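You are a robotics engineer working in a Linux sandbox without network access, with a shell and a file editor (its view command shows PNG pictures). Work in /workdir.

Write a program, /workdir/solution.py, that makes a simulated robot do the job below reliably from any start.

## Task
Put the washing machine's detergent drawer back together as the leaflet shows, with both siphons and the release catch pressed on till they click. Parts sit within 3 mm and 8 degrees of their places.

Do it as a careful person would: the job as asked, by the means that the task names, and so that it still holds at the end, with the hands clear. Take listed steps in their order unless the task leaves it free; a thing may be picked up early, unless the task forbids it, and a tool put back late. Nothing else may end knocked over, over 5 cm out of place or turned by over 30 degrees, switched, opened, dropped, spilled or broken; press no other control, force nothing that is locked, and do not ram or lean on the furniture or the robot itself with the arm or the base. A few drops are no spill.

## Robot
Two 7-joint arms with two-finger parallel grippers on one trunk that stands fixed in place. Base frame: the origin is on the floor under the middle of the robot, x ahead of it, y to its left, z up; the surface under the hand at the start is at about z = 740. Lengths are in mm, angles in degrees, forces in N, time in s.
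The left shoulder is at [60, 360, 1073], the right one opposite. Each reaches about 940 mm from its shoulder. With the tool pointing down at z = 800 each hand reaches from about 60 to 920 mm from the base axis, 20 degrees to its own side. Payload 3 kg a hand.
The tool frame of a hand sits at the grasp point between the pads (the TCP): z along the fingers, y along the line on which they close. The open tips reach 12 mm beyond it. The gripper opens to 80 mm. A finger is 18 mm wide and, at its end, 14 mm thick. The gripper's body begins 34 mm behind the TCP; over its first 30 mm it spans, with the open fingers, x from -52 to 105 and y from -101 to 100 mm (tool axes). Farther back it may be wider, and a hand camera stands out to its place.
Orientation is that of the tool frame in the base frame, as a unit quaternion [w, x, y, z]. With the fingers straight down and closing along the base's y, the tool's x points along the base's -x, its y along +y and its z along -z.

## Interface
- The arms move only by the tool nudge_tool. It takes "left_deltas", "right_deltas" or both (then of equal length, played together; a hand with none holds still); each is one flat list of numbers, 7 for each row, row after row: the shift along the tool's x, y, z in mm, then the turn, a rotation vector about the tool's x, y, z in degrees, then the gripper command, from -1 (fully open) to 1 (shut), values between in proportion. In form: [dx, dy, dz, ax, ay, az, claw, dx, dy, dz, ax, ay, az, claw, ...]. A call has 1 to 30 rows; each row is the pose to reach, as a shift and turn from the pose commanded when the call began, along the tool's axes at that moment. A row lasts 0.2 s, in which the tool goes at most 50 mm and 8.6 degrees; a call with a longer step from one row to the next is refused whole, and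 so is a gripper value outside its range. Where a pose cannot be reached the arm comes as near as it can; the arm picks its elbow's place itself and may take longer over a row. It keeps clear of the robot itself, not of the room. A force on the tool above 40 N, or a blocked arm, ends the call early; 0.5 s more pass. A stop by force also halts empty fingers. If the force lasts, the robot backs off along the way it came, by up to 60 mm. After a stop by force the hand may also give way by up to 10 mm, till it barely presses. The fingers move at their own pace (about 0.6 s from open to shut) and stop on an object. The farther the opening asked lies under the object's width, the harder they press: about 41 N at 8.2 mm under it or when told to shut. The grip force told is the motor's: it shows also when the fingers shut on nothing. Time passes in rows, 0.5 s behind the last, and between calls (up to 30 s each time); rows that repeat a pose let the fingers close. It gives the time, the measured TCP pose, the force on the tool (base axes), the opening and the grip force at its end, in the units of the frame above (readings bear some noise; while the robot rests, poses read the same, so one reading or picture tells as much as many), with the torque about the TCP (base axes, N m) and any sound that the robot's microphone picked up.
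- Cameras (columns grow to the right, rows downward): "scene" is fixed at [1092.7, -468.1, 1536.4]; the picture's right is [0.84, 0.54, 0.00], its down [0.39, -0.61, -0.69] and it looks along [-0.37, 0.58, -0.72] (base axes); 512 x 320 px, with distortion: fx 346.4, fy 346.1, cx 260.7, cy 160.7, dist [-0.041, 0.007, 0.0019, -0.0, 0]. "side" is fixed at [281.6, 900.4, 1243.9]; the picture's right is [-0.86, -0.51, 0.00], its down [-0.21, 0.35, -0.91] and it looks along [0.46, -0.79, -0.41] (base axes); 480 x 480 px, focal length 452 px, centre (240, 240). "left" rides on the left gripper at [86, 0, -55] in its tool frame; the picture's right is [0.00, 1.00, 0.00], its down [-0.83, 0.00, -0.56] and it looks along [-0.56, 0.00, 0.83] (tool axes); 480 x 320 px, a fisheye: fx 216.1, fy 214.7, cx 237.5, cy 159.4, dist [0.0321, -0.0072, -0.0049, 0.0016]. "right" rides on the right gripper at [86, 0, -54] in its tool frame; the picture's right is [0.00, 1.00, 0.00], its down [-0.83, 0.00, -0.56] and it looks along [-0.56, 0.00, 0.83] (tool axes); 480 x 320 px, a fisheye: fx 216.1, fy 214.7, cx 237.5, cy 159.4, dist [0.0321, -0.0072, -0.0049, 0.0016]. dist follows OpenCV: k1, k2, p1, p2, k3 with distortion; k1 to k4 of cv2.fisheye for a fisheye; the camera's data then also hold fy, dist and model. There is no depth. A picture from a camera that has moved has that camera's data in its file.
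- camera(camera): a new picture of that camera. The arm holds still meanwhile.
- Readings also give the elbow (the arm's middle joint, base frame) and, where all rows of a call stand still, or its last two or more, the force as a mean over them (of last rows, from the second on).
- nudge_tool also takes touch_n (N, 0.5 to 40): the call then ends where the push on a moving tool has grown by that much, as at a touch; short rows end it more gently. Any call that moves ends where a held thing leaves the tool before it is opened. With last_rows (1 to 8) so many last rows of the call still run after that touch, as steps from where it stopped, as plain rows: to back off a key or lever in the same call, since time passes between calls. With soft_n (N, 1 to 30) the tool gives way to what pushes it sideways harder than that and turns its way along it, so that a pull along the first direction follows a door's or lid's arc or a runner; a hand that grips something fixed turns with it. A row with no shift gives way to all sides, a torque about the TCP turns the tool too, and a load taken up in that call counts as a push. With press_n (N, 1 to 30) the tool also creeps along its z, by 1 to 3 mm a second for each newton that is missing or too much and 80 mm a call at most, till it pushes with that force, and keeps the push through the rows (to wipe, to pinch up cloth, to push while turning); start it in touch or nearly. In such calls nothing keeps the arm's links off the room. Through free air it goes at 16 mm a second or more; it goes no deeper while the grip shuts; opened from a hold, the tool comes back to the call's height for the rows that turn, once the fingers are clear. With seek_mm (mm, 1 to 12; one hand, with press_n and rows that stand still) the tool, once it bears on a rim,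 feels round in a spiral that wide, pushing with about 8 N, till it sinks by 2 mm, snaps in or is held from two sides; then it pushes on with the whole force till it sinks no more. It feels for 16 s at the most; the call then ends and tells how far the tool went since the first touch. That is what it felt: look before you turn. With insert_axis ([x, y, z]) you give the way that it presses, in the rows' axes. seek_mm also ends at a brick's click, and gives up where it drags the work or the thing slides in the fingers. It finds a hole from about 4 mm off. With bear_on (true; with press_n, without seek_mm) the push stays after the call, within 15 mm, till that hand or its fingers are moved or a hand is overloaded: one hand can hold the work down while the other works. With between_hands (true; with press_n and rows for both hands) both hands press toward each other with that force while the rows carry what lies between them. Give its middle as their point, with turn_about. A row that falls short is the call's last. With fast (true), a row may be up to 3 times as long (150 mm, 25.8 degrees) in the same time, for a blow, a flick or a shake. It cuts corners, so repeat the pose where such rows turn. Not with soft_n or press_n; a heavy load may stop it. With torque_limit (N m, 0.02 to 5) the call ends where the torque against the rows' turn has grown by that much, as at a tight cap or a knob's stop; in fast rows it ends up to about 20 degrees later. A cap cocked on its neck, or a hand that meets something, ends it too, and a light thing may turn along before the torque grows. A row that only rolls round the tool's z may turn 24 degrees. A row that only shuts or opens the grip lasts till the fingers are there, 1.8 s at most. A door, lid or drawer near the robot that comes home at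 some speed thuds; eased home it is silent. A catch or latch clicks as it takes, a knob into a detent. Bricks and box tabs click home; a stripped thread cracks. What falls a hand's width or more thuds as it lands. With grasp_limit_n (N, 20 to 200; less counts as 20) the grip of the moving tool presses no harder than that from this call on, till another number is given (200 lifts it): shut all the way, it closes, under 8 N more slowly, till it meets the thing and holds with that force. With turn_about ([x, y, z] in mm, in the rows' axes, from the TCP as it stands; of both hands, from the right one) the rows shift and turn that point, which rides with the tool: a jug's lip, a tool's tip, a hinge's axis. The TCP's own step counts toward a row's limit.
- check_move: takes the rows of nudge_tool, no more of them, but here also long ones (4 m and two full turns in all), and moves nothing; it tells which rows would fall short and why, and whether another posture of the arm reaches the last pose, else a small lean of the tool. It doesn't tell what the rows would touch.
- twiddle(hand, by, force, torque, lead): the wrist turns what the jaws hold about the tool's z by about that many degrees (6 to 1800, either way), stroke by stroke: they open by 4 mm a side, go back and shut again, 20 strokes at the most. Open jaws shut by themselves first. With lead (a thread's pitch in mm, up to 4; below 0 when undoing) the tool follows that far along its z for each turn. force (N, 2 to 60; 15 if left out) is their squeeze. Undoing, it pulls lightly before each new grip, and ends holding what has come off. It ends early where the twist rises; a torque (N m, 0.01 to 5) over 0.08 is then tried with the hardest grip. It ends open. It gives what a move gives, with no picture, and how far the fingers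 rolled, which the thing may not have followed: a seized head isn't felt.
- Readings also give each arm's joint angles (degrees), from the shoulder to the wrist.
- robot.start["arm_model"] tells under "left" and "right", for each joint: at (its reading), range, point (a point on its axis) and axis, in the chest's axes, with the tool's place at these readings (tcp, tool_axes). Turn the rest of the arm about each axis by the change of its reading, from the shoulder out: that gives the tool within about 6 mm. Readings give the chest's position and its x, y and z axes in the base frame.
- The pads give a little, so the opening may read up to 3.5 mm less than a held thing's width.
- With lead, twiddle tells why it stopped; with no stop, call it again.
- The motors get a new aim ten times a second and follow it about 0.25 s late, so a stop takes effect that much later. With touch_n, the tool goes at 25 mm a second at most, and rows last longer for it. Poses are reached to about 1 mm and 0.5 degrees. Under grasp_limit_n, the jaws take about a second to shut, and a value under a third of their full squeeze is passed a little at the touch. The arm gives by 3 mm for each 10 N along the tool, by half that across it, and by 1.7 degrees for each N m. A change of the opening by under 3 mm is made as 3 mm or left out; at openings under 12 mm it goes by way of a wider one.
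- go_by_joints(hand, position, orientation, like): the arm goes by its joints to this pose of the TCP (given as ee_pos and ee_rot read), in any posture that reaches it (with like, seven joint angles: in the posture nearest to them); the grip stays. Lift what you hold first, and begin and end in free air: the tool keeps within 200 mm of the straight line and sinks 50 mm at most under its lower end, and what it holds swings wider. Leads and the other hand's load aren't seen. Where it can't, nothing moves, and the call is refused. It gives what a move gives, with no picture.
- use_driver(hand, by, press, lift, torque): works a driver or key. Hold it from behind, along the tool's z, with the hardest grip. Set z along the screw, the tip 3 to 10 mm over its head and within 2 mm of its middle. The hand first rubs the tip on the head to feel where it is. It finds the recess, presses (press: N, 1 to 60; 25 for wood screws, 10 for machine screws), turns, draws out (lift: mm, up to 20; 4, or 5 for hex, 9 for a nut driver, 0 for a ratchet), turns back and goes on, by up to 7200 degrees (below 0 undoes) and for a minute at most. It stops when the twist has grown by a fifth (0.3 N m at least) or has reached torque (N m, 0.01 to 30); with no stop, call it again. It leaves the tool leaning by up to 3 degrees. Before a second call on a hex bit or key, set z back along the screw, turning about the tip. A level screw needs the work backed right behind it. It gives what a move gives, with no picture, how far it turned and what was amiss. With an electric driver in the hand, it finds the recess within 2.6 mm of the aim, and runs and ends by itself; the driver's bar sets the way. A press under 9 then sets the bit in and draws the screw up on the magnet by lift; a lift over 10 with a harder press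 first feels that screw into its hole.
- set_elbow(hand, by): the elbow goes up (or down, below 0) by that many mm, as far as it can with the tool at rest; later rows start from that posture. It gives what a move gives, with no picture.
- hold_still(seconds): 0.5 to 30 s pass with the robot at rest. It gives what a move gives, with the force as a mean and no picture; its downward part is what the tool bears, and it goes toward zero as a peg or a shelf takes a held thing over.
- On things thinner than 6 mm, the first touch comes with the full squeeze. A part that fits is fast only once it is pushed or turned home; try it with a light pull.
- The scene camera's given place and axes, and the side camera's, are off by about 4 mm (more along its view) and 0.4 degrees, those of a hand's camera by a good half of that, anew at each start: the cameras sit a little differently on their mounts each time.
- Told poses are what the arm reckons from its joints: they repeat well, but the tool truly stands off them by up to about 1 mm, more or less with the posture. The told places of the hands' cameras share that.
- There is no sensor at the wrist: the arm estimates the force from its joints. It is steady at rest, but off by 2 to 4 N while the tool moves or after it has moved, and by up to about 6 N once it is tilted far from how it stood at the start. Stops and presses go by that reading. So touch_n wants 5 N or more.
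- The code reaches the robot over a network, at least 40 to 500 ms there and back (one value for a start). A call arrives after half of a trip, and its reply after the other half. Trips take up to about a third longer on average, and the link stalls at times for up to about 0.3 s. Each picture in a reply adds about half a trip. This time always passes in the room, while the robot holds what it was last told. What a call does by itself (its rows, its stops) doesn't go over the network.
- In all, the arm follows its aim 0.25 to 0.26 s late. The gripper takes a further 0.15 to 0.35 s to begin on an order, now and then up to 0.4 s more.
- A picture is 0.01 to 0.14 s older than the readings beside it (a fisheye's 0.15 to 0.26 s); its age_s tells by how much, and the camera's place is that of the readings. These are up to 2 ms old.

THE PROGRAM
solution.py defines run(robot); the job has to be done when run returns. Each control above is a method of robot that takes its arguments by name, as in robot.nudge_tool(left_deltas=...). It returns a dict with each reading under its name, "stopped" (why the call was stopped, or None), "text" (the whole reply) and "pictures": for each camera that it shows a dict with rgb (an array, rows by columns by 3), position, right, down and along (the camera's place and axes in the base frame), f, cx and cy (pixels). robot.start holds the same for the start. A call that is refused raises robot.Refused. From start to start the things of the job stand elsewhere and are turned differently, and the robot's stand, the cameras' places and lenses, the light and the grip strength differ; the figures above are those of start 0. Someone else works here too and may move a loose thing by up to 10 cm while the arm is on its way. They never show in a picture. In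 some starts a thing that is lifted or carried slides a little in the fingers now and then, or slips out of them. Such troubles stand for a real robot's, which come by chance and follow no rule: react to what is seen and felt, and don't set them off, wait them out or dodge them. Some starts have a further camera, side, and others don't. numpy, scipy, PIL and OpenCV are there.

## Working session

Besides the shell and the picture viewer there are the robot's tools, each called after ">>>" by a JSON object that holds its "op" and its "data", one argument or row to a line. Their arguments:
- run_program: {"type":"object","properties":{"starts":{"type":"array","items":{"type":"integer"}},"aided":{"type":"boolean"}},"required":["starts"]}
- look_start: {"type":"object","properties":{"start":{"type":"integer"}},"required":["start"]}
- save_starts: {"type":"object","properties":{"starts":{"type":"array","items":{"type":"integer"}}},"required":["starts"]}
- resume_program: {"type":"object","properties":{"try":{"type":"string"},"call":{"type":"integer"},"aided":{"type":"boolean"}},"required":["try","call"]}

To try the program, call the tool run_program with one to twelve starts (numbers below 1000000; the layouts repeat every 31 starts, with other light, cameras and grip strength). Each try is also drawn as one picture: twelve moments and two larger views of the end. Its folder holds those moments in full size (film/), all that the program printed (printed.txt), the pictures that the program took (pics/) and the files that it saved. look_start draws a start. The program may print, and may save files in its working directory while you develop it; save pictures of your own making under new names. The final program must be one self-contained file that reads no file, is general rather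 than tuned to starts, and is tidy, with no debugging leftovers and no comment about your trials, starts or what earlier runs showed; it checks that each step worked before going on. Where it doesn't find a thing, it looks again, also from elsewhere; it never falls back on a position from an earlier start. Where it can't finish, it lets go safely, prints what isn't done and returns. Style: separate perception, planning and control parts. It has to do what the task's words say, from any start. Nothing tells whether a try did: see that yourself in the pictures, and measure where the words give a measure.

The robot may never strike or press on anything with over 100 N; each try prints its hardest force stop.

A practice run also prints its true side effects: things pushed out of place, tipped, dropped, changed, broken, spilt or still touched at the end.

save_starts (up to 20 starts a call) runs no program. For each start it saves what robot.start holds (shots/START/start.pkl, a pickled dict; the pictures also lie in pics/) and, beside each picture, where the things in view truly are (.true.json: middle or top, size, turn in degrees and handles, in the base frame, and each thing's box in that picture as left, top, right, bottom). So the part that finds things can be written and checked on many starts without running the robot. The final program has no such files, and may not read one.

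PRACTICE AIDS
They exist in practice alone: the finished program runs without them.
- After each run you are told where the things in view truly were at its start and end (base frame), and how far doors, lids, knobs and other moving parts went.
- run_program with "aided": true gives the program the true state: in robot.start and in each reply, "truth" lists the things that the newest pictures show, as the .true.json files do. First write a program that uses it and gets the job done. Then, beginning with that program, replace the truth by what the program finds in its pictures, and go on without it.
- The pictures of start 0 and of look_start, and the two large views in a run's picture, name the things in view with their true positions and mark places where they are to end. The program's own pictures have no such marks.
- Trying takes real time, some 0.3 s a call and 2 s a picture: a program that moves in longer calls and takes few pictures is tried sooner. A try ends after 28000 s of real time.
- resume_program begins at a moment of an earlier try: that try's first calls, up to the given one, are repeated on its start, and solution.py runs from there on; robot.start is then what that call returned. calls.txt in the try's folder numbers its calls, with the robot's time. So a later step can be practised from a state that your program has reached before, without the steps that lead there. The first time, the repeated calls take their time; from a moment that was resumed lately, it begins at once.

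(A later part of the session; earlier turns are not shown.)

```bash
cd /workdir && cat src/40_planner.py
```

```text
@dataclass
class Hold:
    """A thing in a hand: grasp is its pose in the tool's frame, and tries counts the insertions begun with this hold."""
    hand: str
    thing: Thing
    grasp: np.ndarray
    width: float
    tries: int = 0


@dataclass
class Way:
    """Where a thing goes next with one of some grasps: home to its seat, into a taker's hold, or else onto the table."""
    cost: float = np.inf
    index: int = None
    pose: np.ndarray = None
    home: bool = False
    taker: Hold = None


def slant(tools, widths):
    """The cost of each tool pose's tilt; infinite where the hand would touch the table."""
    tilt = np.degrees(np.arccos(np.clip(-tools[:, 2, 2], -1, 1)))
    free = tilt < 75
    free[free] = (hand_blocks(tools[free], np.broadcast_to(widths, len(tools))[free]).lowest() > TABLE + HAND_GAPS).all(1)
    return np.where(free, (tilt / 30) ** 2, np.inf)


def skewing(tools, offset, lean, slew):
    """How each tool stands off its pose, in its own frame: along its x, turned about its x and about the vertical."""
    skews = np.tile(shift(offset, 0, 0), (len(tools), 1, 1))
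    skews[:, :3, :3] = Rotation.from_rotvec(lean * X + slew * tools[:, 2, :3], degrees=True).as_matrix()
    return skews


def span(width, skew):
    """How far apart the fingers have to be around a pinch of that width if they stand askew to it."""
    return (width + 20 * np.hypot(skew[..., 0, 1], skew[..., 2, 1])) / skew[..., 1, 1]


def lowest(costs, count):
    """The indices of the lowest finite costs."""
    return np.argsort(costs)[:min(count, np.isfinite(costs).sum())]


def cheapest(bounds, extra, slack=0.3, batch=120):
    """The least of bounds + extra(indices) and its index; extra is asked only where the bounds leave hope."""
    order = lowest(bounds, 25 * batch)
    best = np.inf, None
    for start in range(0, len(order), batch):
        chunk = order[start:start + batch]
        if bounds[chunk[0]] + slack >= best[0]:
            break
        costs = bounds[chunk] + extra(chunk)
        best = min(best, (costs.min(), chunk[costs.argmin()]), key=lambda pair: pair[0])
    return best


def keeps_off(moving, fixed, margin, least=5.0):
    """Whether boxes on their way stay margin away from the fixed ones, or about as far as at the way's ends."""
    gaps = moving.gaps(fixed).min(1)
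    return gaps.min() >= np.clip(min(gaps[0], gaps[-1]) - 2, least, margin)


class Planner:
    """Chooses grasps, places, viewpoints and routes that the arms can reach without touching anything."""
    RELAY, HANDOVER, TOPPLE = 5.0, 20.0, 45.0
    MEETINGS = np.array([shift(560, 0, 950) @ turn(Z, yaw) @ turn(X, roll) @ turn(Y, -pitch) @ DOWN
                         for yaw, roll, pitch in itertools.product((-30, 0, 30), (-20, 0, 20), (0, 30, 60))])
    LEVELS = np.array([0, 5, 25, 50, 75, 100, 130, 160, 200, 250])
    # Where no grasp is easy, the hand may stand off one: its fingers turn the part as they close.
    # Each row is a cost and the arguments of skewing.
    SKEWS = sorted((2 * abs(offset) + 0.6 * abs(lean) + 0.4 * abs(slew), offset, lean, slew) for offset in (0, -4, 4)
                   for lean, slew in (*((a, 0) for a in (0, -12, 12, -22, 22)), *((0, a) for a in (-12, 12, -24, 24, -36, 36))))
    PARKING = {"left": shift(400, 430, 1040) @ DOWN, "right": shift(400, -430, 1040) @ DOWN}

    def __init__(self, rig, scene):
        self.rig, self.scene = rig, scene
        self.parked = {}
        for hand, pose in self.PARKING.items():
            arm = rig.arms[hand]
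            self.parked[hand] = as_blocks([(gripper(WIDEST), pose), (gripper(WIDEST), raised(pose, -140)),
                                           *arm.solids(arm.solve(pose[None])[0][0])])
        self.shunned, self.ignored = {hand: [] for hand in HANDS}, []

    def obstacles(self, *without):
        """The things on the table, and a wall a little beyond either of its sides."""
        walls = [(WALL, shift(0, edge + np.sign(edge) * (115 + WALL.size[1] / 2), 0)) for edge in (self.scene.low[1], self.scene.high[1])]
        return as_blocks([*self.scene.solids(*without, *self.ignored), *walls])

    def remoteness(self, hand, points):
        """The cost of working at points with an upright tool."""
        distance = np.linalg.norm(points[..., :2] - self.rig.arms[hand].shoulder[:2], axis=-1)
        return (np.maximum(distance - 660, 0) / 50) ** 2 + (np.maximum(420 - distance, 0) / 50) ** 2

    def strain(self, hand, tools, widths, obstacles, room=0.0):
        """The cost of each tool pose for crowding and for the arm's posture; infinite where it can't be taken."""
        arm, costs = self.rig.arms[hand], np.full(len(tools), np.inf)
        gaps = hand_blocks(tools, widths).gaps(obstacles) - HAND_GAPS - room
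        index = np.flatnonzero(gaps.min(1) > 0)
        if len(index):
            joints, reached = arm.solve(tools[index])
            links = as_blocks(arm.solids(joints))
            reached &= np.minimum(links.gaps(obstacles), links.lowest() - TABLE).min(1) > LINK_GAP
            reached &= Blocks.join([links, gripper(WIDEST).blocks(tools[index])]).gaps(self.parked[opposite(hand)]).min(1) > 35
            costs[index] = np.where(reached, arm.discomfort(joints) + 1.5 * np.exp(-gaps[index] / HAND_GAPS).max(1), np.inf)
        for pose in self.shunned[hand]:
            near = np.linalg.norm(tools[:, :2, 3] - pose[:2, 3], axis=1) < 30
            costs += 6 * (near & (np.linalg.norm(tools[:, :3, :3] - pose[:3, :3], axis=(1, 2)) < 0.6))
        return costs

    def efforts(self, thing, hand, pose, skew=(0, 0, 0)):
        """The cost of each of a thing's grasps, from above, while it is at pose, and the twin of that pose which gives it."""
        grasps, obstacles = thing.grasps, self.obstacles(thing)
        tools = (pose @ np.array(thing.twins)[:, None] @ grasps.tools).reshape(-1, 4, 4)
        skews = skewing(tools, *skew)
        tools, widths = tools @ skews, span(np.tile(grasps.widths, thing.fold), skews)
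        costs = np.where(widths <= WIDEST - 2 * PLAY, slant(tools, widths), np.inf)
        for height in (0, 10, 22):
            free = np.flatnonzero(np.isfinite(costs))
            gaps = hand_blocks(raised(tools[free], height), widths[free]).gaps(thing.shape.blocks(pose), 2)
            costs[free[gaps.min(1) < 0.5]] = np.inf
        free = np.isfinite(costs)
        costs[free] += self.strain(hand, tools[free], widths[free], obstacles)
        costs = costs.reshape(thing.fold, -1)
        return costs.min(0), costs.argmin(0)

    def shell_places(self):
        """Places for the shell at which each part's hand reaches the seat, and their costs; the first is where it is."""
        scene, shell, here = self.scene, self.scene.shell, upright(self.scene.shell.pose)
        steps = np.array(list(itertools.product(np.arange(460, 761, 20), np.arange(-200, 201, 20), np.arange(-90, 91, 15))))
        steps = np.vstack([np.zeros(3), steps - (*here[:2, 3], 0)])

        def outline(share):
            poses = np.tile(here, (len(steps), 1, 1))
            poses[:, :3, :3] = Rotation.from_rotvec(share * steps[:, 2:] * Z, degrees=True).as_matrix() @ here[:3, :3]
            poses[:, :2, 3] += share * steps[:, :2]
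            return poses, DRAWER.blocks(poses).gaps(self.obstacles(shell, *scene.seated), 90)[:, 0]
        poses, gaps = outline(1)
        front = (poses[:, 0, :3] @ DRAWER.corners.T).min(1) + poses[:, 0, 3]
        costs = np.where((gaps > 20) & (front > scene.low[0] + 10), ((90 - gaps) / 35) ** 2, np.inf)
        costs[0] = ((90 - gaps[0]) / 35) ** 2 - 3
        costs += np.linalg.norm(steps / (150, 150, 90), axis=1)
        costs += 3 * (np.min([outline(share)[1] for share in (0.3, 0.55, 0.8)], 0) < np.minimum(15, gaps[0] - 1))
        for part in scene.parts:
            if part not in scene.seated:
                far = np.array([self.remoteness(hand, (poses @ part.seat)[:, :3, 3]) for hand in HANDS])
                own = np.argmin([self.remoteness(hand, part.middle) for hand in HANDS]) if part.pose is not None else 0
                costs += np.minimum(far[own], far.min(0) + self.RELAY) if part.stands else 2 * far[own]
        best = np.r_[0, 1 + np.argsort(costs[1:])[:60]]
        return poses[best], costs[best]

    def worth_moving_shell(self):
        return self.shell_places()[1].argmin() > 0

    def spots(self, part, hand, origin):
        """A few free places on the table at which the hand may put a part down, and their costs."""
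        scene, radius = self.scene, part.shape.radius
        spots = level_grid((600, 0, TABLE), (160, 440), 20).reshape(-1, 3)
        spots = spots[((spots[:, :2] > scene.low + radius + 40) & (spots[:, :2] < scene.high - radius - 40)).all(1)]
        gaps = DISC.blocks(np.array([shift(spot) for spot in spots])).gaps(self.obstacles(part), 200)[:, 0] - radius
        costs = np.where(gaps > 10, (np.maximum(120 - gaps, 0) / 55) ** 2, np.inf)
        for end in (origin, origin if scene.shell.pose is None else scene.shell.middle):
            costs += np.linalg.norm(spots - end, axis=1) / 400
        if part is not scene.due and scene.due.pose is not None:
            costs += (np.maximum(250 + radius - np.linalg.norm(spots - scene.due.middle, axis=1), 0) / 40) ** 2
        ranks, best = costs + self.remoteness(hand, spots), []
        for _ in range(4):
            best.append(ranks.argmin())
            ranks[np.linalg.norm(spots - spots[best[-1]], axis=1) < 110] = np.inf
        return spots[best], costs[best]

    def relays(self, part, hand, origin):
        """Poses on the table at which the hand may put a part down, and the cost of getting it from each to its seat."""
        grasps, obstacles = part.grasps, self.obstacles(part)
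        rests = part.rests[0 if part.stands else 1:]
        resting = np.array([slant(raised(rest, TABLE) @ grasps.tools, grasps.widths) for rest in rests])
        seated = {h: 2 * self.efforts(part, h, self.scene.shell.pose @ part.seat)[0] for h in HANDS}
        left = (resting + np.min(list(seated.values()), 0) + grasps.costs).min(1) + self.RELAY
        for _ in range(3):
            relayed = (resting + left[:, None]).min(0) + self.RELAY
            left = np.minimum(left, (resting + relayed + grasps.costs).min(1) + self.RELAY)
        spots, merits = self.spots(part, hand, origin)
        places = np.array([shift(spot) @ turn(Z, angle) for spot in spots for angle in range(0, 360, 30)])
        poses, costs = [], []
        for rest, slants in zip(rests, resting):
            onward = np.full(len(places), np.inf)
            for h in HANDS:
                totals = slants + grasps.costs + np.minimum(seated[h], relayed)
                best = np.argsort(totals)[:6]
                strains = self.strain(h, (places[:, None] @ rest @ grasps.tools[best]).reshape(-1, 4, 4),
                                      np.tile(grasps.widths[best], len(places)), obstacles)
                onward = np.minimum(onward, (strains.reshape(len(places), -1) + totals[best]).min(1))
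            poses.append(places @ rest)
            costs.append(onward + np.repeat(merits, 12) + self.RELAY)
        return np.concatenate(poses), np.concatenate(costs)

    def _handover(self, part, hand, tools, widths, costs):
        """The cheapest way to pass a part in the air to the other hand, in a hold that gets it home."""
        other, grasps, obstacles = opposite(hand), part.grasps, self.obstacles(part)
        seated = 2 * self.efforts(part, other, self.scene.shell.pose @ part.seat)[0] + grasps.costs
        best = lowest(seated, 240 // part.fold)
        takes = (np.array(part.twins)[:, None] @ grasps.tools[best]).reshape(-1, 4, 4)
        best, mine = np.tile(best, part.fold), lowest(costs, 120)

        def passage(tool, width):
            return Blocks.join([hand_blocks(tool @ shift(0, 0, -back), width) for back in (0, 15, 35)])
        taking = passage(takes, grasps.widths[best])
        gaps = np.array([taking.gaps(passage(tools[[k]], widths[k])[0], 12).min(1) for k in mine]).reshape(len(mine), -1)
        bounds = np.where(gaps > 2.5, costs[mine, None] + seated[best] + (12 - gaps) / 3, np.inf)
        bounds[:, taking.gaps(part.shape.blocks(np.eye(4)), 2).min(1) < 0.5] = np.inf
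        pairs = np.unravel_index(lowest(bounds.ravel(), 120), bounds.shape)
        way = Way()
        for k, j, bound in zip(mine[pairs[0]], pairs[1], bounds[pairs] + self.HANDOVER):
            if bound + 1 > way.cost:
                break
            left, right = (tools[k], takes[j])[::1 if hand == "left" else -1]
            across = unit(right[:3, 2] - left[:3, 2])
            side = unit(np.cross(across, left[:3, 2] + right[:3, 2] + 0.01 * left[:3, 0]))
            poses = self.MEETINGS @ inverse(frame(np.c_[side, across, np.cross(side, across)], (left + right)[:3, 3] / 2))
            totals = bound + self.strain(hand, poses @ tools[k], widths[k], obstacles, room=30)
            totals += self.strain(other, poses @ takes[j], grasps.widths[best[j]], obstacles, room=30)
            if totals.min() < way.cost:
                way = Way(totals.min(), k, poses[totals.argmin()], taker=Hold(other, part, inverse(takes[j]), grasps.widths[best[j]]))
        return way

    def _topple(self, part, hand, tools, widths, costs, origin):
        """The cheapest way to set a part on the table just as it is held, and let it come to rest as it will."""
        spots, merits = self.spots(part, hand, origin)
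        angles, obstacles, way = range(0, 360, 30), self.obstacles(part), Way()
        for k in lowest(costs, 12):
            held = DOWN @ inverse(tools[k])
            height = max(-apply(held, part.shape.corners)[:, 2].min(), 15)
            placed = np.array([shift(spot + height * Z) @ turn(Z, angle) @ DOWN for spot in spots for angle in angles])
            totals = self.strain(hand, placed, widths[k], obstacles) + np.repeat(merits, len(angles)) + costs[k] + self.TOPPLE
            if totals.min() < way.cost:
                way = Way(totals.min(), k, placed[totals.argmin()] @ inverse(tools[k]))
        return way

    def _onward(self, thing, hand, tools, widths, costs, origin, aside=False):
        """The cheapest way on for a thing that the hand holds with one of some grasps."""
        obstacles = self.obstacles(*self.scene.load(thing))

        def best_of(poses, remaining, weight=1, home=False):
            placed = (poses[:, None] @ tools).reshape(-1, 4, 4)
            each = np.tile(widths, len(poses))
            bounds = (remaining[:, None] + costs).ravel() + weight * slant(placed, each)
            cost, index = cheapest(bounds, lambda chunk: weight * self.strain(hand, placed[chunk], each[chunk], obstacles))
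            return Way() if index is None else Way(cost, index % len(tools), poses[index // len(tools)], home)
        if thing is self.scene.shell:
            poses, remaining = self.shell_places()
            return best_of(poses[1:], remaining[1:])
        if self.scene.shell.pose is None:
            return self._topple(thing, hand, tools, widths, costs, origin)
        due = thing is self.scene.due and not aside
        seats = self.scene.shell.pose @ thing.seat @ np.array(thing.twins)
        ways = [best_of(seats, np.zeros(thing.fold), 2, True) if due else Way()]

        def dearer_than(extra):
            return min(way.cost for way in ways) > costs.min() + extra + 2
        if dearer_than(self.RELAY):
            ways.append(best_of(*self.relays(thing, hand, origin)))
        if due and dearer_than(self.HANDOVER):
            ways.append(self._handover(thing, hand, tools, widths, costs))
        if dearer_than(self.TOPPLE):
            ways.append(self._topple(thing, hand, tools, widths, costs, origin))
        return min(ways, key=lambda way: way.cost)

    def choose_grasp(self, thing):
        """The hold with which a thing gets to its place most easily, the twin of its pose that the hold refers to,
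        and the hand's skew. None if it can't be taken."""
        grasps, options, easiest, best = thing.grasps, {hand: [] for hand in HANDS}, np.inf, (np.inf, None)
        for (penalty, *skew), hand in itertools.product(self.SKEWS, HANDS):
            if penalty == 0 or penalty + 2 < easiest:
                costs, twins = self.efforts(thing, hand, thing.pose, skew)
                options[hand].append((costs + penalty, twins))
                easiest = min(easiest, costs.min() + penalty)
        for hand in sorted(HANDS, key=lambda hand: self.remoteness(hand, thing.middle)):
            costs, twins = map(np.array, zip(*options[hand]))
            which, costs = costs.argmin(0), costs.min(0) + grasps.costs
            free = np.flatnonzero(costs < best[0])
            if len(free):
                way = self._onward(thing, hand, grasps.tools[free], grasps.widths[free], costs[free], thing.middle)
                if way.cost < best[0]:
                    k = free[way.index]
                    pose = thing.pose @ thing.twins[twins[which[k], k]]
                    skew = skewing(pose @ grasps.tools[[k]], *self.SKEWS[which[k]][1:])[0]
                    best = way.cost, (Hold(hand, thing, inverse(grasps.tools[k]), grasps.widths[k]), pose, skew)
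        return best[1]

    def blocker(self, thing):
        """A neighbour that can be taken, and without which the thing could be. None if there is none."""
        scene = self.scene
        loose = [other for other in (*scene.parts, scene.shell) if other not in (thing, *scene.seated) and other.pose is not None]
        for other in sorted(loose, key=lambda other: (other is scene.shell, np.linalg.norm(other.middle - thing.middle))):
            if np.linalg.norm(other.middle - thing.middle) < other.shape.radius + 180 and not scene.rests_on(thing, other):
                self.ignored = scene.load(other)
                freed, self.ignored = self.choose_grasp(thing), []
                if freed and self.choose_grasp(other):
                    return other
        return None

    def opening(self, hold, tool, skew):
        """The widest opening of up to 14 mm a side with which the fingers get around the thing."""
        widths = np.minimum(span(hold.width, skew) + np.array([17, 10, 5, 0]), WIDEST - 2 * PLAY)
        gaps = hand_blocks(np.array([tool] * len(widths)), widths).gaps(self.obstacles())[:, :FINGER_BOXES]
        return widths[((gaps > 3).all(1) | (widths == widths[-1])).argmax()] + 2 * PLAY

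    def choose_way(self, hold, aside=False):
        """Where a held thing goes next; aside keeps to the table."""
        origin = self.rig.tool(hold.hand)[:3, 3]
        way = self._onward(hold.thing, hold.hand, inverse(hold.grasp)[None], np.array([hold.width]), np.zeros(1), origin, aside)
        if way.pose is None:
            raise Setback(f"there is no place for the {hold.thing.name}")
        return way

    def retreat(self, hand, length):
        """The pose to which the empty hand backs off with most room: upward, along its fingers, or in between."""
        tool, obstacles = self.rig.tool(hand), self.obstacles()
        ways = unit([Z, Z - tool[:3, 2], -tool[:3, 2], -tool[:3, 2] - 0.25 * Z])
        paths = np.array([[shift(share * length * way) @ tool for share in (0.1, 0.2, 0.4, 0.7, 1)] for way in ways])
        rooms = [gripper(self.rig.asked[hand]).blocks(path).gaps(obstacles, 2.5).min(1).clip(max=2.5).sum() for path in paths]
        return paths[np.argmax(rooms - 0.2 * np.arange(len(ways))), -1]

    def viewpoints(self, hand, points, distances, elevations, rolls, solids):
        """Tool poses from which the hand's camera looks at the points, its eyes there, and a cost for each."""
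        target, tools, eyes, costs = points.mean(0), [], [], []
        other = self.rig.limbs(opposite(hand))
        solids = [*solids, *other]
        for distance, elevation, roll, azimuth in itertools.product(distances, elevations, rolls, range(0, 360, 15)):
            camera = shift(target) @ turn(Z, azimuth) @ turn(X, -90 - elevation) @ turn(Z, 180 + roll) @ shift(0, 0, -distance)
            tools.append(camera @ inverse(self.rig.cameras[hand].told))
            eyes.append(camera[:3, 3])
            costs.append(distance / 100 + 6 * (1 - unhidden(points, eyes[-1], solids, 0).mean()))
        tools = np.array(tools)
        costs = np.array(costs) + 0.5 * slant(tools, WIDEST - 2 * PLAY)
        free = np.isfinite(costs)
        obstacles = Blocks.join([self.obstacles(), as_blocks(other)])
        costs[free] += 0.5 * self.strain(hand, tools[free], WIDEST - 2 * PLAY, obstacles, room=25)
        return tools, np.array(eyes), costs

    def _straight(self, hand, start, end, bow):
        """Tool poses and postures along a line that bows toward the shoulder, with the wrist kept from winding up."""
        arm = self.rig.arms[hand]
        first, last = self.rig.joints(hand), arm.solve(end[None])[0][0]
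        winding = np.unwrap(heading(np.array([start, *arm.forward(np.linspace(first, last, 24)), end])[:, :3, 1].T), period=360)
        spin, way = winding[-1] - winding[0], end[:3, 3] - start[:3, 3]
        lean = Rotation.from_matrix((turn(Z, -spin) @ end @ inverse(start))[:3, :3]).as_rotvec(degrees=True)
        shares = np.linspace(0, 1, 2 + int(max(np.linalg.norm(way) / 15, (abs(spin) + np.linalg.norm(lean)) / 5)))
        path = np.array([frame((turn(Z, s * spin) @ turn(lean, s) @ start)[:3, :3], start[:3, 3] + s * way) for s in shares])
        path[:, :2, 3] += bow * np.sin(np.pi * shares)[:, None] * unit(arm.shoulder[:2] - path[:, :2, 3].mean(0))
        joints, reached = arm.solve(path, first + shares[:, None] * (last - first), margin=2, relaxed=False)
        return path, joints, reached.all()

    def _swing(self, hand, start, end, goal):
        """Tool poses and postures on the way by the joints from start to end, from where the goal is reached at ease."""
        arm = self.rig.arms[hand]
        seeds = [self.rig.joints(hand), arm.solve(goal[None])[0][0]]
        ends, reached = arm.solve(np.array([start, end]), seeds, margin=2, relaxed=False)
        joints = np.linspace(*ends, 2 + int(np.ptp(ends, axis=0).max() / 3))
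        return arm.forward(joints), joints, reached.all()

    def routes(self, hand, goal, opening, hold=None):
        """Clear ways to the goal that lead up, across and down, the best first.

        Each is given as the tool poses on the way across and, if the arm is to go by its joints, the posture at its end."""
        arm, start, heavy = self.rig.arms[hand], self.rig.tool(hand), hold and hold.thing is self.scene.shell
        things, other = self.obstacles(*(self.scene.load(hold.thing) if hold else [])), as_blocks(self.rig.limbs(opposite(hand)))
        hand_shape = gripper(max(self.rig.opening(hand), opening))

        def load(path):
            return as_blocks([(hand_shape, path), *([(hold.thing.shape, path @ hold.grasp)] if hold else [])])
        distance, angle = apart(start, goal)
        bows = (0, 100, -100) if heavy else (0, None, 100) if distance < 150 and angle < 50 else (None, 0, 100, -100, 200)
        for bow, level in itertools.product(bows, min(start[2, 3], goal[2, 3]) + self.LEVELS):
            first, last = (raised(pose, max(0, level - pose[2, 3])) for pose in (start, goal))
            path, joints, reached = self._swing(hand, first, last, goal) if bow is None else self._straight(hand, first, last, bow)
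            moving, links = load(path), as_blocks(arm.solids(joints))
            if not reached or moving.lowest().min() < TABLE + (4 if heavy else 45 if bow is None else 20):
                continue
            if moving.gaps(things).min() < 40 if bow is None else not keeps_off(moving, things, 20):
                continue
            whole = np.concatenate([np.linspace(start, first, 8), path, np.linspace(last, goal, 8)])
            if keeps_off(load(whole), other, 25, 0) and keeps_off(links, things, LINK_GAP) and keeps_off(links, other, 10, -10):
                yield [first, *path[1:-1], last], joints[-1] if bow is None else None
```

```bash
cd /workdir && W=200 ./lg 019_start98 139 200 | grep -v sightings; sed -n 405,470p runs/019_start98/log.txt | cut -c1-250 | grep "^  \[" | head -30
```

```text
== pick (release catch)
-- choose_grasp (release catch) -> (Hold(right release catch w38) [889.6 -200.9 739.5 y-41.8 t0.1] [0.0 0.0 0.0 y22.5 t8.2])
-- track (release catch v62) -> True (<1001 c0.85 e0.56 s0.98> <999 c0.85 e0.56 s0.98>) [890.4 -200.4 739.4 y-42.2 t0.1]
-- track (release catch v63) -> True (<1225 c0.80 e0.52 s1.00> <1231 c0.81 e0.51 s1.00>) [889.8 -201.1 739.1 y-42.6 t0.1]
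!! SETBACK the fingers missed the release catch
== advance (release catch)
== find (release catch)
-- doubts (shell (v64 v65)) -> False [540.0 0.9 739.1 y-45.2 t0.2]
-- doubts (basket (v64 v65)) -> False (<3352 c0.91 e0.68 s0.87>) [726.8 -178.1 740.0 y120.5 t0.0]
-- doubts (gate (v64 v65)) -> False (<846 c0.95 e0.55 s0.91>) [817.6 -261.8 745.8 y99.0 t0.0]
-- doubts (front panel (v64 v65)) -> False [580.4 389.1 739.0 y-20.3 t0.1]
-- doubts (block (v64 v65)) -> False (<2609 c0.59 e0.67 s0.71>) [821.4 -296.5 740.0 y97.2 t0.1]
-- doubts (sieve (v64 v65)) -> False (<585 c0.81 e0.47 s0.60>) [826.4 -330.8 745.1 y99.1 t0.0]
-- scrutinise (release catch (v66 v67 v68)) -> True (<2946 c0.86 e0.63 s0.96> <2946 c0.86 e0.63 s0.96> <2665 c0.84 e0.32 s0.89> <2648 c0.83 e0.33 s0.86>) [889.9 -201.9 739.5 y136.8 t0.1]
== pick (release catch)
-- choose_grasp (release catch) -> (Hold(right release catch w38) [889.9 -201.9 739.5 y-43.2 t0.1] [0.0 0.0 0.0 y22.5 t8.2])
-- track (release catch v69) -> True (<1008 c0.83 e0.56 s0.98> <994 c0.81 e0.56 s0.98>) [890.2 -201.5 739.4 y-42.8 t0.1]
-- track (release catch v70) -> True (<1218 c0.79 e0.52 s1.00> <1218 c0.79 e0.52 s1.00>) [890.0 -202.0 738.9 y-43.3 t0.0]
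!! SETBACK the fingers missed the release catch
== advance (release catch)
== find (release catch)
-- doubts (shell (v71 v72)) -> False [540.0 0.9 739.1 y-45.2 t0.2]
-- doubts (basket (v71 v72)) -> False (<3378 c0.91 e0.67 s0.88>) [726.8 -178.1 740.0 y120.5 t0.0]
-- doubts (gate (v71 v72)) -> False (<838 c0.94 e0.57 s0.90>) [817.6 -261.8 745.8 y99.0 t0.0]
-- doubts (front panel (v71 v72)) -> False [580.4 389.1 739.0 y-20.3 t0.1]
-- doubts (block (v71 v72)) -> False (<2596 c0.59 e0.68 s0.70>) [821.4 -296.5 740.0 y97.2 t0.1]
-- doubts (sieve (v71 v72)) -> False (<573 c0.80 e0.47 s0.58>) [826.4 -330.8 745.1 y99.1 t0.0]
-- scrutinise (release catch (v73 v74 v75)) -> True (<2984 c0.89 e0.62 s0.97> <2984 c0.89 e0.62 s0.97> <2959 c0.88 e0.60 s0.97> <2637 c0.82 e0.32 s0.89>) [889.9 -201.9 739.3 y137.0 t0.1]
== pick (release catch)
-- choose_grasp (release catch) -> (Hold(right release catch w38) [889.9 -201.9 739.3 y-43.0 t0.1] [0.0 0.0 0.0 y22.5 t8.2])
-- track (release catch v76) -> True (<1029 c0.84 e0.57 s0.98> <1029 c0.84 e0.58 s0.98>) [890.1 -201.5 739.3 y-43.1 t0.1]
-- track (release catch v77) -> True (<1213 c0.78 e0.50 s1.00> <1214 c0.79 e0.50 s1.00>) [890.1 -202.1 738.9 y-43.5 t0.1]
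!! SETBACK the fingers missed the release catch
== advance (release catch)
== find (release catch)
-- doubts (shell (v78 v79)) -> False [540.0 0.9 739.1 y-45.2 t0.2]
-- doubts (basket (v78 v79)) -> False (<3386 c0.91 e0.67 s0.88>) [726.8 -178.1 740.0 y120.5 t0.0]
-- doubts (gate (v78 v79)) -> False (<842 c0.95 e0.57 s0.90>) [817.6 -261.8 745.8 y99.0 t0.0]
-- doubts (front panel (v78 v79)) -> False [580.4 389.1 739.0 y-20.3 t0.1]
-- doubts (block (v78 v79)) -> False (<2612 c0.58 e0.69 s0.70>) [821.4 -296.5 740.0 y97.2 t0.1]
-- doubts (sieve (v78 v79)) -> False (<569 c0.80 e0.43 s0.58>) [826.4 -330.8 745.1 y99.1 t0.0]
-- scrutinise (release catch (v80 v81 v82)) -> True (<2971 c0.87 e0.61 s0.96> <2971 c0.87 e0.61 s0.96> <2744 c0.85 e0.32 s0.87> <2876 c0.82 e0.37 s0.91>) [889.8 -202.3 739.4 y136.4 t0.0]
== pick (release catch)
-- choose_grasp (release catch) -> (Hold(right release catch w38) [889.8 -202.3 739.4 y-43.6 t0.0] [0.0 0.0 0.0 y22.5 t8.2])
-- track (release catch v83) -> True (<1030 c0.85 e0.57 s0.99> <1026 c0.84 e0.58 s0.99>) [890.4 -202.2 739.3 y-43.3 t0.0]
-- track (release catch v84) -> True (<1216 c0.78 e0.53 s0.99> <1218 c0.78 e0.53 s0.99>) [890.2 -202.5 739.0 y-43.8 t0.0]
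!! SETBACK the fingers missed the release catch
== advance (release catch)
== find (release catch)
-- doubts (shell (v85 v86)) -> False [540.0 0.9 739.1 y-45.2 t0.2]
-- doubts (basket (v85 v86)) -> False (<3360 c0.91 e0.67 s0.87>) [726.8 -178.1 740.0 y120.5 t0.0]
-- doubts (gate (v85 v86)) -> False (<840 c0.95 e0.58 s0.90>) [817.6 -261.8 745.8 y99.0 t0.0]
-- doubts (front panel (v85 v86)) -> False [580.4 389.1 739.0 y-20.3 t0.1]
-- doubts (block (v85 v86)) -> False (<2608 c0.58 e0.66 s0.71>) [821.4 -296.5 740.0 y97.2 t0.1]
-- doubts (sieve (v85 v86)) -> False (<550 c0.78 e0.45 s0.57>) [826.4 -330.8 745.1 y99.1 t0.0]
  [269] t=490.8 nudge r n=4  [879.8, -205.1, 835.6] F [0.5, -0.8, 1.1] o 79.7 q [10, 66, 2, 53, -6, 47, -166]
  [270] snap 60 right
  [271] t=492.9 nudge r n=4  [880.4, -205.5, 886.0] F [-0.4, -0.3, -0.1] o 79.7 q [10, 61, 2, 54, -6, 51, -166]
  [272] t=499.2 go_by r n=0 {'like': [18.0, 61.0, -2.0, 52.0, -11.0, 61.0, 67.0]} [849.2, -161.4, 885.3] F [0.5, -0.3, 1.5] o 79.7 q [18, 61, -4, 52, -10, 60, 66]
  [273] t=500.7 nudge r n=4  [848.3, -161.9, 856.9] F [-0.9, -1.2, 2.4] o 79.7 q [18, 63, -4, 53, -10, 58, 67]
  [274] snap 61 right
  [275] t=513.9 nudge r n=4  [848.3, -162.5, 882.9] F [-0.6, -0.6, -0.6] o 79.7 q [18, 61, -4, 53, -10, 60, 66]
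  [276] t=515.2 nudge r n=3  [848.4, -162.5, 882.7] F [-0.6, -0.6, -0.6] o 79.7 q [18, 61, -4, 53, -10, 60, 66]
  [277] t=522.2 go_by r n=0 {'like': [9.0, 60.0, 2.0, 58.0, 5.0, 42.0, -198.0]} [888.8, -201.9, 883.4] F [-0.6, 0.1, 0.6] o 79.7 q [7, 60, 5, 58, 1, 42, -196]
  [278] t=523.7 nudge r n=4  [888.5, -202.1, 808.1] F [0.3, -2.0, 1.0] o 79.7 q [7, 69, 6, 54, 0, 38, -196]
  [279] snap 62 right
  [280] t=525.5 nudge r n=4  [889.6, -201.5, 796.9] F [0.6, -1.4, 2.4] o 79.7 q [7, 70, 5, 53, 0, 38, -195]
  [281] t=528.0 nudge r n=9 {'touch_n': 12} [889.1, -201.2, 762.4] F [0.0, -1.2, 1.2] o 79.7 q [7, 76, 6, 48, 0, 37, -196]
  [282] snap 63 right
  [283] t=529.5 nudge r n=2  [889.2, -201.2, 762.6] F [0.0, -1.2, 1.2] o 79.7 q [7, 76, 6, 48, 0, 37, -196]
  [284] t=530.6 nudge r n=2  [889.6, -202.1, 762.5] F [-0.4, -0.6, 0.9] o 79.7 q [8, 76, 5, 48, -1, 37, -195]
  [285] t=532.7 nudge r n=3  [889.6, -202.1, 762.6] F [-0.4, -0.7, 0.9] o 44.2 q [8, 76, 5, 48, -1, 37, -195]
  [286] t=534.4 nudge r n=3  [889.6, -202.1, 762.6] F [-0.4, -0.6, 0.8] o 78.1 q [8, 76, 5, 48, -1, 37, -195]
  [287] t=536.3 nudge r n=5  [889.5, -201.8, 862.5] F [-0.7, -0.4, -0.3] o 78.1 q [8, 62, 4, 57, 2, 41, -195]
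  [288] t=537.6 nudge r n=3  [889.5, -201.8, 862.6] F [-0.8, -0.3, -0.1] o 78.1 q [8, 62, 4, 57, 2, 41, -195]
  [289] t=543.0 go_by r n=0 {'like': [10.0, 51.0, 0.0, 60.0, -0.0, 69.0, -4.0]} [821.1, -219.0, 938.1] F [0.8, -0.3, 0.7] o 78.1 q [11, 52, -1, 59, 1, 69, -5]
  [290] t=543.8 nudge r n=1  [821.1, -219.1, 938.2] F [0.7, -0.3, 0.7] o 78.1 q [11, 52, -1, 59, 1, 69, -5]
  [291] snap 64 right
  [292] t=546.7 go_by r n=0 {'like': [17.0, 58.0, 0.0, 41.0, -0.0, 81.0, 62.0]} [815.8, -126.6, 987.8] F [-0.4, -1.5, 0.9] o 78.1 q [17, 57, -1, 42, 1, 81, 62]
  [293] t=547.6 nudge r n=1  [815.8, -126.6, 987.7] F [-0.6, -0.8, 1.5] o 78.1 q [17, 57, -1, 42, 1, 81, 62]
  [294] snap 65 right
  [295] t=551.0 go_by r n=0 {'like': [10.0, 61.0, 1.0, 62.0, 1.0, 44.0, -6.0]} [866.0, -215.1, 835.1] F [-0.8, 0.1, 2.4] o 78.1 q [9, 61, 1, 62, 0, 43, -6]
  [296] t=551.9 nudge r n=1  [866.0, -214.7, 830.4] F [-0.4, -1.0, 2.5] o 78.1 q [9, 62, 1, 61, 0, 43, -6]
  [297] snap 66 right
  [298] t=553.9 nudge r n=4  [865.6, -215.0, 881.1] F [-0.2, -1.6, -0.2] o 78.1 q [9, 56, 1, 63, 0, 47, -5]
```

```bash
cd /workdir && cat src/50_rig.py src/30_kinematics.py; cat dev/lib.py
```

```text
# ======================================================================================
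# Control
# ======================================================================================

class Rig:
    """The arms, the grippers and the hand cameras."""

    def __init__(self, robot):
        self.robot, self.reading = robot, robot.start
        chest = frame(np.transpose(robot.start["chest axes"]), robot.start["chest position"])
        self.arms = {hand: Arm(robot.start["arm_model"][hand], chest) for hand in HANDS}
        self.cameras = {hand: Camera(inverse(self.tool(hand)) @ told_pose(robot.start["pictures"][hand])) for hand in HANDS}
        self.aims = {hand: self.tool(hand) for hand in HANDS}
        self.asked = {hand: WIDEST for hand in HANDS}
        self.clicks = 0

    def tool(self, hand):
        w, x, y, z = self.reading[f"{hand}_ee_rot"]
        return frame(Rotation.from_quat([x, y, z, w]).as_matrix(), self.reading[f"{hand}_ee_pos"])

    def joints(self, hand):
        return np.array(self.reading[f"{hand}_joint angles"])

    def opening(self, hand):
        return self.reading[f"{hand}_opening"]

    def force(self, hand):
        return np.array(self.reading[f"{hand}_contact_force"])

    def limbs(self, hand):
        """The hand and the links of one arm, as solids."""
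        return [(gripper(self.opening(hand)), self.tool(hand)), *self.arms[hand].solids(self.joints(hand))]

    def _note(self, reply):
        self.reading = reply
        self.clicks += any(sound in str(reply.get("heard")) for sound in ("snap", "click"))
        return reply["stopped"]

    def play(self, hand, poses, **options):
        """Aims at the poses one after the other, one a row. Returns why it was stopped, if it was."""
        poses, claw = list(poses), 1 - 2 * self.asked[hand] / WIDEST
        while poses:
            back = inverse(self.aims[hand])
            rows = list(itertools.takewhile(lambda row: np.linalg.norm(row[3:]) < 160, (untwist(back @ p) for p in poses[:30])))
            deltas = [float(value) for row in rows for value in (*row, claw)]
            stop = self._note(self.robot.nudge_tool(**{f"{hand}_deltas": deltas}, **options))
            self.aims[hand], poses = self.tool(hand) if stop else poses[len(rows) - 1], poses[len(rows):]
            if stop:
                return stop
        return None

    def follow(self, hand, legs, speed, **options):
        """Moves through free air at speed (mm/s), coming to rest at the end of each leg of poses."""
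        astray = np.any(np.greater(apart(self.aims[hand], self.tool(hand)), (2.5, 1.2)))
        self.aims[hand] = between(self.aims[hand], self.tool(hand), 1 if astray else 0.4)
        rows = [self.aims[hand]]
        for leg in legs:
            path = [rows[-1], *leg]
            steps = np.array([untwist(inverse(a) @ b) for a, b in zip(path, path[1:])])
            lengths = np.maximum(np.linalg.norm(steps[:, :3], axis=1) / (0.2 * speed),
                                 np.linalg.norm(steps[:, 3:], axis=1) / min(7.5, 0.08 * speed))
            marks = np.r_[0, np.cumsum(lengths + 1e-6)]
            pace = np.r_[0.3, 0.7, np.ones(max(int(marks[-1]) - 1, 0)), 0.7, 0.3] if marks[-1] > 0.5 else np.ones(1)
            places = np.interp(np.cumsum(pace) / pace.sum() * marks[-1], marks, np.arange(len(path)))
            index = np.minimum(places.astype(int), len(steps) - 1)
            rows += [path[i] @ twist(steps[i] * (place - i)) for i, place in zip(index, places)]
        return self.play(hand, rows[1:], **options)

    def lift(self, hand, height, speed, **options):
        """Raises the aim by height, or lowers it; this also works while the tool bears on something."""
        count = int(np.ceil(abs(height) / (0.2 * speed) + 1e-6))
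        return self.play(hand, [raised(self.aims[hand], height * k / count) for k in range(1, count + 1)], **options)

    def settle(self, hand, goal, tip, tolerance=0.25):
        """Corrects the aim till the point tip, in the tool's frame, is where the pose goal has it."""
        for _ in range(6):
            error = untwist(inverse(self.tool(hand) @ shift(tip)) @ goal @ shift(tip))
            if np.linalg.norm((goal[:3, :3] @ error[:3])[:2]) < tolerance and np.linalg.norm(error[3:]) < 2 * tolerance:
                break
            self.play(hand, [self.aims[hand] @ shift(tip) @ twist(0.7 * np.clip(error, -4, 4)) @ shift(-tip)] * 2)

    def seek(self, hand, width):
        """Feels around under a light downward push till the held thing sinks. Returns how far it sank."""
        before = self.tool(hand)
        self.play(hand, [self.aims[hand]] * 3, press_n=8, seek_mm=width, insert_axis=(-Z @ before[:3, :3]).tolist())
        self.aims[hand] = self.tool(hand)
        return before[2, 3] - self.tool(hand)[2, 3]

    def swing(self, hand, goal, joints):
        """Goes to the goal by the joints, ending in that posture. Returns why it was stopped or refused, if it was."""
        x, y, z, w = Rotation.from_matrix(goal[:3, :3]).as_quat().tolist()
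        try:
            stop = self._note(self.robot.go_by_joints(hand=hand, position=goal[:3, 3].tolist(), orientation=[w, x, y, z],
                                                      like=joints.tolist()))
        except self.robot.Refused as refusal:
            LAST.append(refusal)
            return "refused"
        self.aims[hand] = self.tool(hand) if stop else goal
        return stop

    def grip(self, hand, opening):
        self.asked[hand] = float(np.clip(opening, 0, WIDEST))
        self.play(hand, [self.aims[hand]] * 3)

    def rest(self, seconds=0.5):
        self._note(self.robot.hold_still(seconds=seconds))

    def look(self, hand):
        picture = self.robot.camera(camera=hand)["pictures"][hand]
        return View(picture, self.cameras[hand], self.limbs(hand)[:1] + self.limbs(opposite(hand)))


# ======================================================================================
# Planning
# ======================================================================================

HAND_GAPS = np.array([1.2] * FINGER_BOXES + [3.5] * 5 + [8.0] * 2)
LINK_GAP = 15.0


class Setback(Exception):
    """A step did not work out; the job looks again and plans anew."""


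class Arm:
    """The kinematics of one arm, for many joint vectors or poses at a time."""
    RELAXED = np.array([0, 10, 0, 115, 0, 55, 0.0])
    STIFFNESS = np.array([0.05, 0, 1, 0, 0.25, 0, 0])
    STRETCHED = 26.0

    def __init__(self, model, chest):
        self.reference, self.limits = np.array(model["at"]), np.array(model["range"])
        self.points, self.axes = apply(chest, model["point"]), unit(model["axis"]) @ chest[:3, :3].T
        self.tool = chest @ frame(Rotation.from_matrix(np.transpose(model["tool_axes"])).as_matrix(), model["tcp"])
        self.shoulder, elbow, wrist = self.points[[1, 3, 5]]

        def link(index, start, end, side, half_width, half_depth):
            along = unit(end - start)
            side = unit(side - along * (side @ along))
            pose = frame(np.column_stack([along, side, np.cross(along, side)]), (start + end) / 2)
            half = np.linalg.norm(end - start) / 2
            return index, pose, Shape([(-half, half, -half_width, half_width, -half_depth, half_depth)])
        forearm, offset = unit(wrist - elbow), unit(np.cross(self.axes[5], self.axes[6]))
        offset *= np.sign(offset @ (self.points[6] - wrist))
        self.links = [link(2, self.shoulder, elbow + 60 * unit(elbow - self.shoulder), self.axes[3], 110, 75),
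                      link(4, elbow - 60 * forearm, wrist + 50 * forearm, self.axes[5], 115, 55),
                      link(5, wrist - 45 * offset, wrist + 135 * offset, self.axes[5], 55, 65)]

    def chain(self, joints):
        """How each link has moved from the reference posture, as an array (n, 7, 4, 4)."""
        turns = np.radians(np.atleast_2d(joints) - self.reference)[..., None] * self.axes
        moves = np.tile(np.eye(4), (*turns.shape[:2], 1, 1))
        moves[..., :3, :3] = Rotation.from_rotvec(turns.reshape(-1, 3)).as_matrix().reshape(-1, 7, 3, 3)
        moves[..., :3, 3] = self.points - np.einsum("nkij,kj->nki", moves[..., :3, :3], self.points)
        for k in range(1, 7):
            moves[:, k] = moves[:, k - 1] @ moves[:, k]
        return moves

    def forward(self, joints):
        return self.chain(joints)[:, 6] @ self.tool

    def solids(self, joints):
        """The links' shapes, each with its pose or poses."""
        moves = self.chain(joints).reshape(*np.shape(joints), 4, 4)
        return [(shape, moves[..., k, :, :] @ pose) for k, pose, shape in self.links]

    def _guess(self, poses):
        joints = np.tile(self.RELAXED, (len(poses), 1))
        joints[:, 0] = self.axes[0, 2] * heading((poses[:, :3, 3] - 150 * poses[:, :3, 2] - self.shoulder).T)
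        change = self.forward(joints)[:, :3, :3].transpose(0, 2, 1) @ poses[:, :3, :3]
        roll = heading((change[:, 0, 0] + change[:, 1, 1], change[:, 1, 0] - change[:, 0, 1]))
        middle = self.limits[6].mean()
        joints[:, 6] = middle + wrap(roll * np.sign(self.axes[6] @ self.tool[:3, 2]) - middle)
        return joints

    def solve(self, poses, seeds=None, margin=8, relaxed=True):
        """Joint angles for tool poses, relaxed or near the seeds, and which poses they reach with a margin to their limits."""
        joints = self._guess(poses) if seeds is None else np.array(seeds, float)
        low, high = self.limits.T + [[margin], [-margin]]
        low[3] = self.STRETCHED + margin
        for iteration in range(24):
            moves = self.chain(joints)
            tool = moves[:, 6] @ self.tool
            axes = np.einsum("nkij,kj->nki", moves[..., :3, :3], self.axes)
            points = np.einsum("nkij,kj->nki", moves[..., :3, :3], self.points) + moves[..., :3, 3]
            jacobian = np.concatenate([np.cross(axes, tool[:, None, :3, 3] - points) / 300, axes], 2)
            turned = Rotation.from_matrix(poses[:, :3, :3] @ tool[:, :3, :3].transpose(0, 2, 1)).as_rotvec()
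            error = np.c_[(poses[:, :3, 3] - tool[:, :3, 3]) / 300, turned]
            solver = jacobian @ np.linalg.inv(jacobian.transpose(0, 2, 1) @ jacobian + 1e-3 * np.eye(6))
            ease = np.radians(self.RELAXED - joints) * self.STIFFNESS * (relaxed and iteration < 16)
            step = ease + np.einsum("nki,ni->nk", solver, error - np.einsum("nki,nk->ni", jacobian, ease))
            step /= np.maximum(1, np.abs(step).max(1, keepdims=True) / 0.4)
            joints = np.clip(joints + np.degrees(step), low, high)
        return joints, np.linalg.norm(error, axis=1) < 0.004

    def discomfort(self, joints):
        """The cost of postures that are near a joint's limit, stretched out or twisted."""
        room = np.minimum(joints - self.limits[:, 0], self.limits[:, 1] - joints)
        limits = np.exp((22 - room) / 9).sum(1)
        return limits + (np.maximum(65 - joints[:, 3], 0) / 22) ** 2 + (joints[:, 2] / 70) ** 2 + (joints[:, 4] / 100) ** 2


import glob,pickle,sys,os
os.environ.setdefault('OPENBLAS_NUM_THREADS','1')
sys.path+=['/workdir','/workdir/dev']
_src=''.join(open(f).read() for f in sorted(glob.glob('/workdir/src/[0-9]*.py')))
open('/workdir/tmp/all.py','w').write(_src)
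exec(compile(_src,'/workdir/tmp/all.py','exec'))
from sheet import sheet
def toolpose(d,h):
    q=d[h+'_ee_rot']; return frame(Rotation.from_quat([q[1],q[2],q[3],q[0]]).as_matrix(),d[h+'_ee_pos'])
CAM=frame(np.array([[0,1,0],[-0.8267,0,-0.5625],[-0.5625,0,0.8267]]).T,(86,0,-54.5))
def newmounts(): return {'left':Camera(frame(CAM[:3,:3],(84.96,-1.74,-55.76))),'right':Camera(frame(CAM[:3,:3],(85.43,-0.25,-53.68)))}
def load(run,tag='',mounts=None):
    mounts=mounts or newmounts(); V=[]
    for f in sorted(glob.glob(f'/workdir/runs/{run}*/snap_*{tag}*.pkl')):
        d=pickle.load(open(f,'rb')); h=d['cam']
        v=View(d['pictures'][h],mounts[h],[(gripper(d[k+'_opening']),toolpose(d,k)) for k in('left','right')]); v.data=d; v.hand=h; V.append(v)
    return V
def virt(v,t,half,n,items=(),others=(),gamma=0.8,up=Z):
    t=np.asarray(t,float); c=v.pose[:3,3]; a=unit(t-c); ex=unit(np.cross(a,up)); ey=np.cross(a,ex)
    hw,hh=half if isinstance(half,tuple) else (half,half); res=2*hw/n
    u,w=np.meshgrid(np.arange(-hw,hw,res),np.arange(-hh,hh,res))
    px=v.project(t+u[...,None]*ex+w[...,None]*ey)[0].astype(np.float32)
    im=cv2.remap(v.rgb[...,::-1].copy(),px,None,cv2.INTER_CUBIC); im=(255*(im/255.)**gamma).astype(np.uint8)
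    for k,(shape,pose) in enumerate(items):
        p=apply(pose,shape.outline(apply(inverse(pose),c))[0]); p=p[v.sees(p,[*others,*(x for j,x in enumerate(items) if j!=k)])]
        q=(p-c)/((p-c)@a)[:,None]*np.linalg.norm(t-c)
        for x,y in zip((q@ex+hw)/res,(q@ey+hh)/res): cv2.circle(im,(int(round(x*4)),int(round(y*4))),4,[(0,0,255),(255,0,255),(0,255,0)][k%3],-1,cv2.LINE_AA,2)
    return im
def save(name,ims,cols,labels=None): cv2.imwrite(f'/workdir/tmp/{name}.png',sheet(ims,cols,labels if labels is not None else list(range(len(ims)))))
def dims(bodyviews,span=2,others=()):
    """linear solve for face offsets; bodyviews: list of (Unknown, views)"""
    sh=bodyviews[0][0].shape; nb=len(sh.boxes); n=6*nb+7*len(sh.cylinders)
    A=np.eye(n)/3**2; b=np.zeros(n)
    for body,views in bodyviews:
      for v in views:
        t=edge_terms(body,v,others,span)
        if t is None: continue
        off,cl,jb,_,idx,_=t; E=sh.edges[idx]; m=jb[:,:3]@body.tail[:3,:3]; J=np.zeros((len(off),n))
        for i,e in enumerate(E):
            o=int(e[13])
            if o<0: continue
            if o<nb:
                for nn in (e[6:9],e[9:12]):
                    ax=int(np.abs(nn).argmax()); J[i,6*o+2*ax+(nn[ax]>0)]=m[i,ax]
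            else:
                k=6*nb+7*(o-nb); J[i,k:k+2]=m[i,:2]
                if not e[6:9].any(): J[i,k+2]=np.linalg.norm(m[i])
                else:
                    J[i,k+3+(e[8]>0)]=m[i,2]; c=sh.cylinders[o-nb]; rad=unit(np.r_[e[:2]-c[:2],0])
                    J[i,k+2 if rad@e[9:12]>0 else k+5+(e[8]>0)]=m[i]@rad
        w=cl/(1+(off/(0.5*span))**2)**2; A+=(J.T*w)@J; b+=(J.T*w)@off
    x=np.linalg.solve(A,b); s=np.sqrt(np.diag(np.linalg.inv(A)))
    f=lambda v,k: f'{v+x[k]:7.1f}'+(' ' if s[k]<.3 else '~' if s[k]<1 else '?')
    for o,bx in enumerate(sh.boxes): print('box',o,*[f(bx[k],6*o+k) for k in range(6)],'  d',np.round(x[6*o:6*o+6],1))
    for o,c in enumerate(sh.cylinders): print('cyl',o,*[f(c[k],6*nb+7*o+k) for k in range(7)])
np.set_printoptions(suppress=True,precision=2,linewidth=170)
_d=open('/workdir/dev/dbg.py').read(); exec(_d[_d.index('def tpose'):])
from truth import truth
def startviews(i):
    d=pickle.load(open(f'/workdir/shots/{i}/start.pkl','rb')); m=newmounts(); V=[]
    for h in ('left','right'):
        v=View(d['pictures'][h],m[h],[(gripper(d[k+'_opening']),toolpose(d,k)) for k in('left','right')]); v.data=d; v.hand=h; V.append(v)
    return V
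class FakeRobot:
    def __init__(s,i): s.start=pickle.load(open(f'/workdir/shots/{i%31}/start.pkl','rb'))
def snap(run,n,cams):
    d=pickle.load(open(glob.glob(f'/workdir/runs/{run}/snap_{n:03d}_*.pkl')[0],'rb')); h=d['cam']
    v=View(d['pictures'][h],cams[h],[(gripper(d[k+'_opening']),toolpose(d,k)) for k in('left','right')]); v.data=d; v.hand=h; v.n=n; return v
def state(run,n):
    """scene and cameras as they were at the last advance before snap n"""
    call=pickle.load(open(glob.glob(f'/workdir/runs/{run}/snap_{n:03d}_*.pkl')[0],'rb'))['call']
    fs=sorted(glob.glob(f'/workdir/runs/{run}/state_*.pkl')); f=[x for x in fs if int(x[-8:-4])<call][-1]
    return unstate(pickle.load(open(f,'rb')))
def unstate(s):
    sc=_SC; cams=newmounts()
    for t in [*sc.things,sc.leaflet]: t.pose=s['poses'][t.name]
    for t in sc.things: t.facing=s['facing'][t.name]
    sc.by={t.name:t for t in sc.things}; sc.seated={sc.by[k]:v for k,v in s['seated'].items()}; sc.low,sc.high=s['low'],s['high']
    for h in cams: cams[h].mount.__dict__.update(s['mounts'][h]); cams[h].told=cams[h].mount.tail; cams[h].table_tints=list(s['tints'][h])
    sc.hold=s['hold']
    return sc,cams
_SC=Scene()
def recall(f):
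    '''scene, method name and arguments of a recorded perception call'''
    c=pickle.load(open(f,'rb')); sc,cams=unstate(c['state']); run=f.split('/')[-2]; links=[l[2] for l in _ARM.links]
    def dec(x):
        if x[0]=='T': return sc.by[x[1]]
        if x[0]=='H': return Hold(x[1],sc.by[x[2]],x[3],x[4])
        if x[0]=='L': return [dec(y) for y in x[1]]
        if x[0]=='V':
            v=snap(run,x[1],cams); d=v.data; v.limbs=list(zip([gripper(d[v.hand+'_opening']),gripper(d[opposite(v.hand)+'_opening']),*links],x[2])); v.truth={t['name']:t for t in d.get('truth',[])}; return v
        return x[1]
    return sc,c['name'],[dec(x) for x in c['args']]
def calls(run,name='',n=None): return sorted(glob.glob(f'/workdir/runs/{run}/call_{"*" if n is None else "%03d"%n}_{name}*.pkl'))
_ARM=Rig(FakeRobot(0)).arms['left']
NAMES={'shell':'detergent drawer shell','blue siphon':'blue siphon','green siphon':'green siphon','cover':'siphon cover','release catch':'release catch','sieve':'fluff sieve','gate':'liquid gate','basket':'tab basket','front panel':'front panel','block':'slotted block'}
def over(v,items,others=(),k=2):
    im=cv2.resize(v.rgb[...,::-1],None,fx=k,fy=k,interpolation=cv2.INTER_CUBIC)
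    for j,(shape,pose) in enumerate(items):
        p=apply(pose,shape.outline(apply(inverse(pose),v.eye))[0]); p=p[v.sees(p,others)]
        for x,y in (v.project(p)[0]+.5)*k-.5: cv2.circle(im,(int(round(x*4)),int(round(y*4))),4,[(0,0,255),(0,255,0),(255,0,255)][j%3],-1,cv2.LINE_AA,2)
    return im
def charted(r):
    c=pickle.load(open('/workdir/tmp/charts.pkl','rb'))[r]; V=load(r)[:len(c['own'])]; sc=Scene()
    for v,o,m in zip(V,c['own'],c['mount']): v.own.delta=o; v.mount.delta=m
    for t in [*sc.things,sc.leaflet]: t.pose=c['poses'][t.name]
    sc.by={t.name:t for t in sc.things}; sc.low,sc.high=c['low'],c['high']
    return sc,V
RUNS=[f'011_start{i}' for i in range(31,42)]+['009_start19','009_start27','012_start34','012_start36','012_start51']
```

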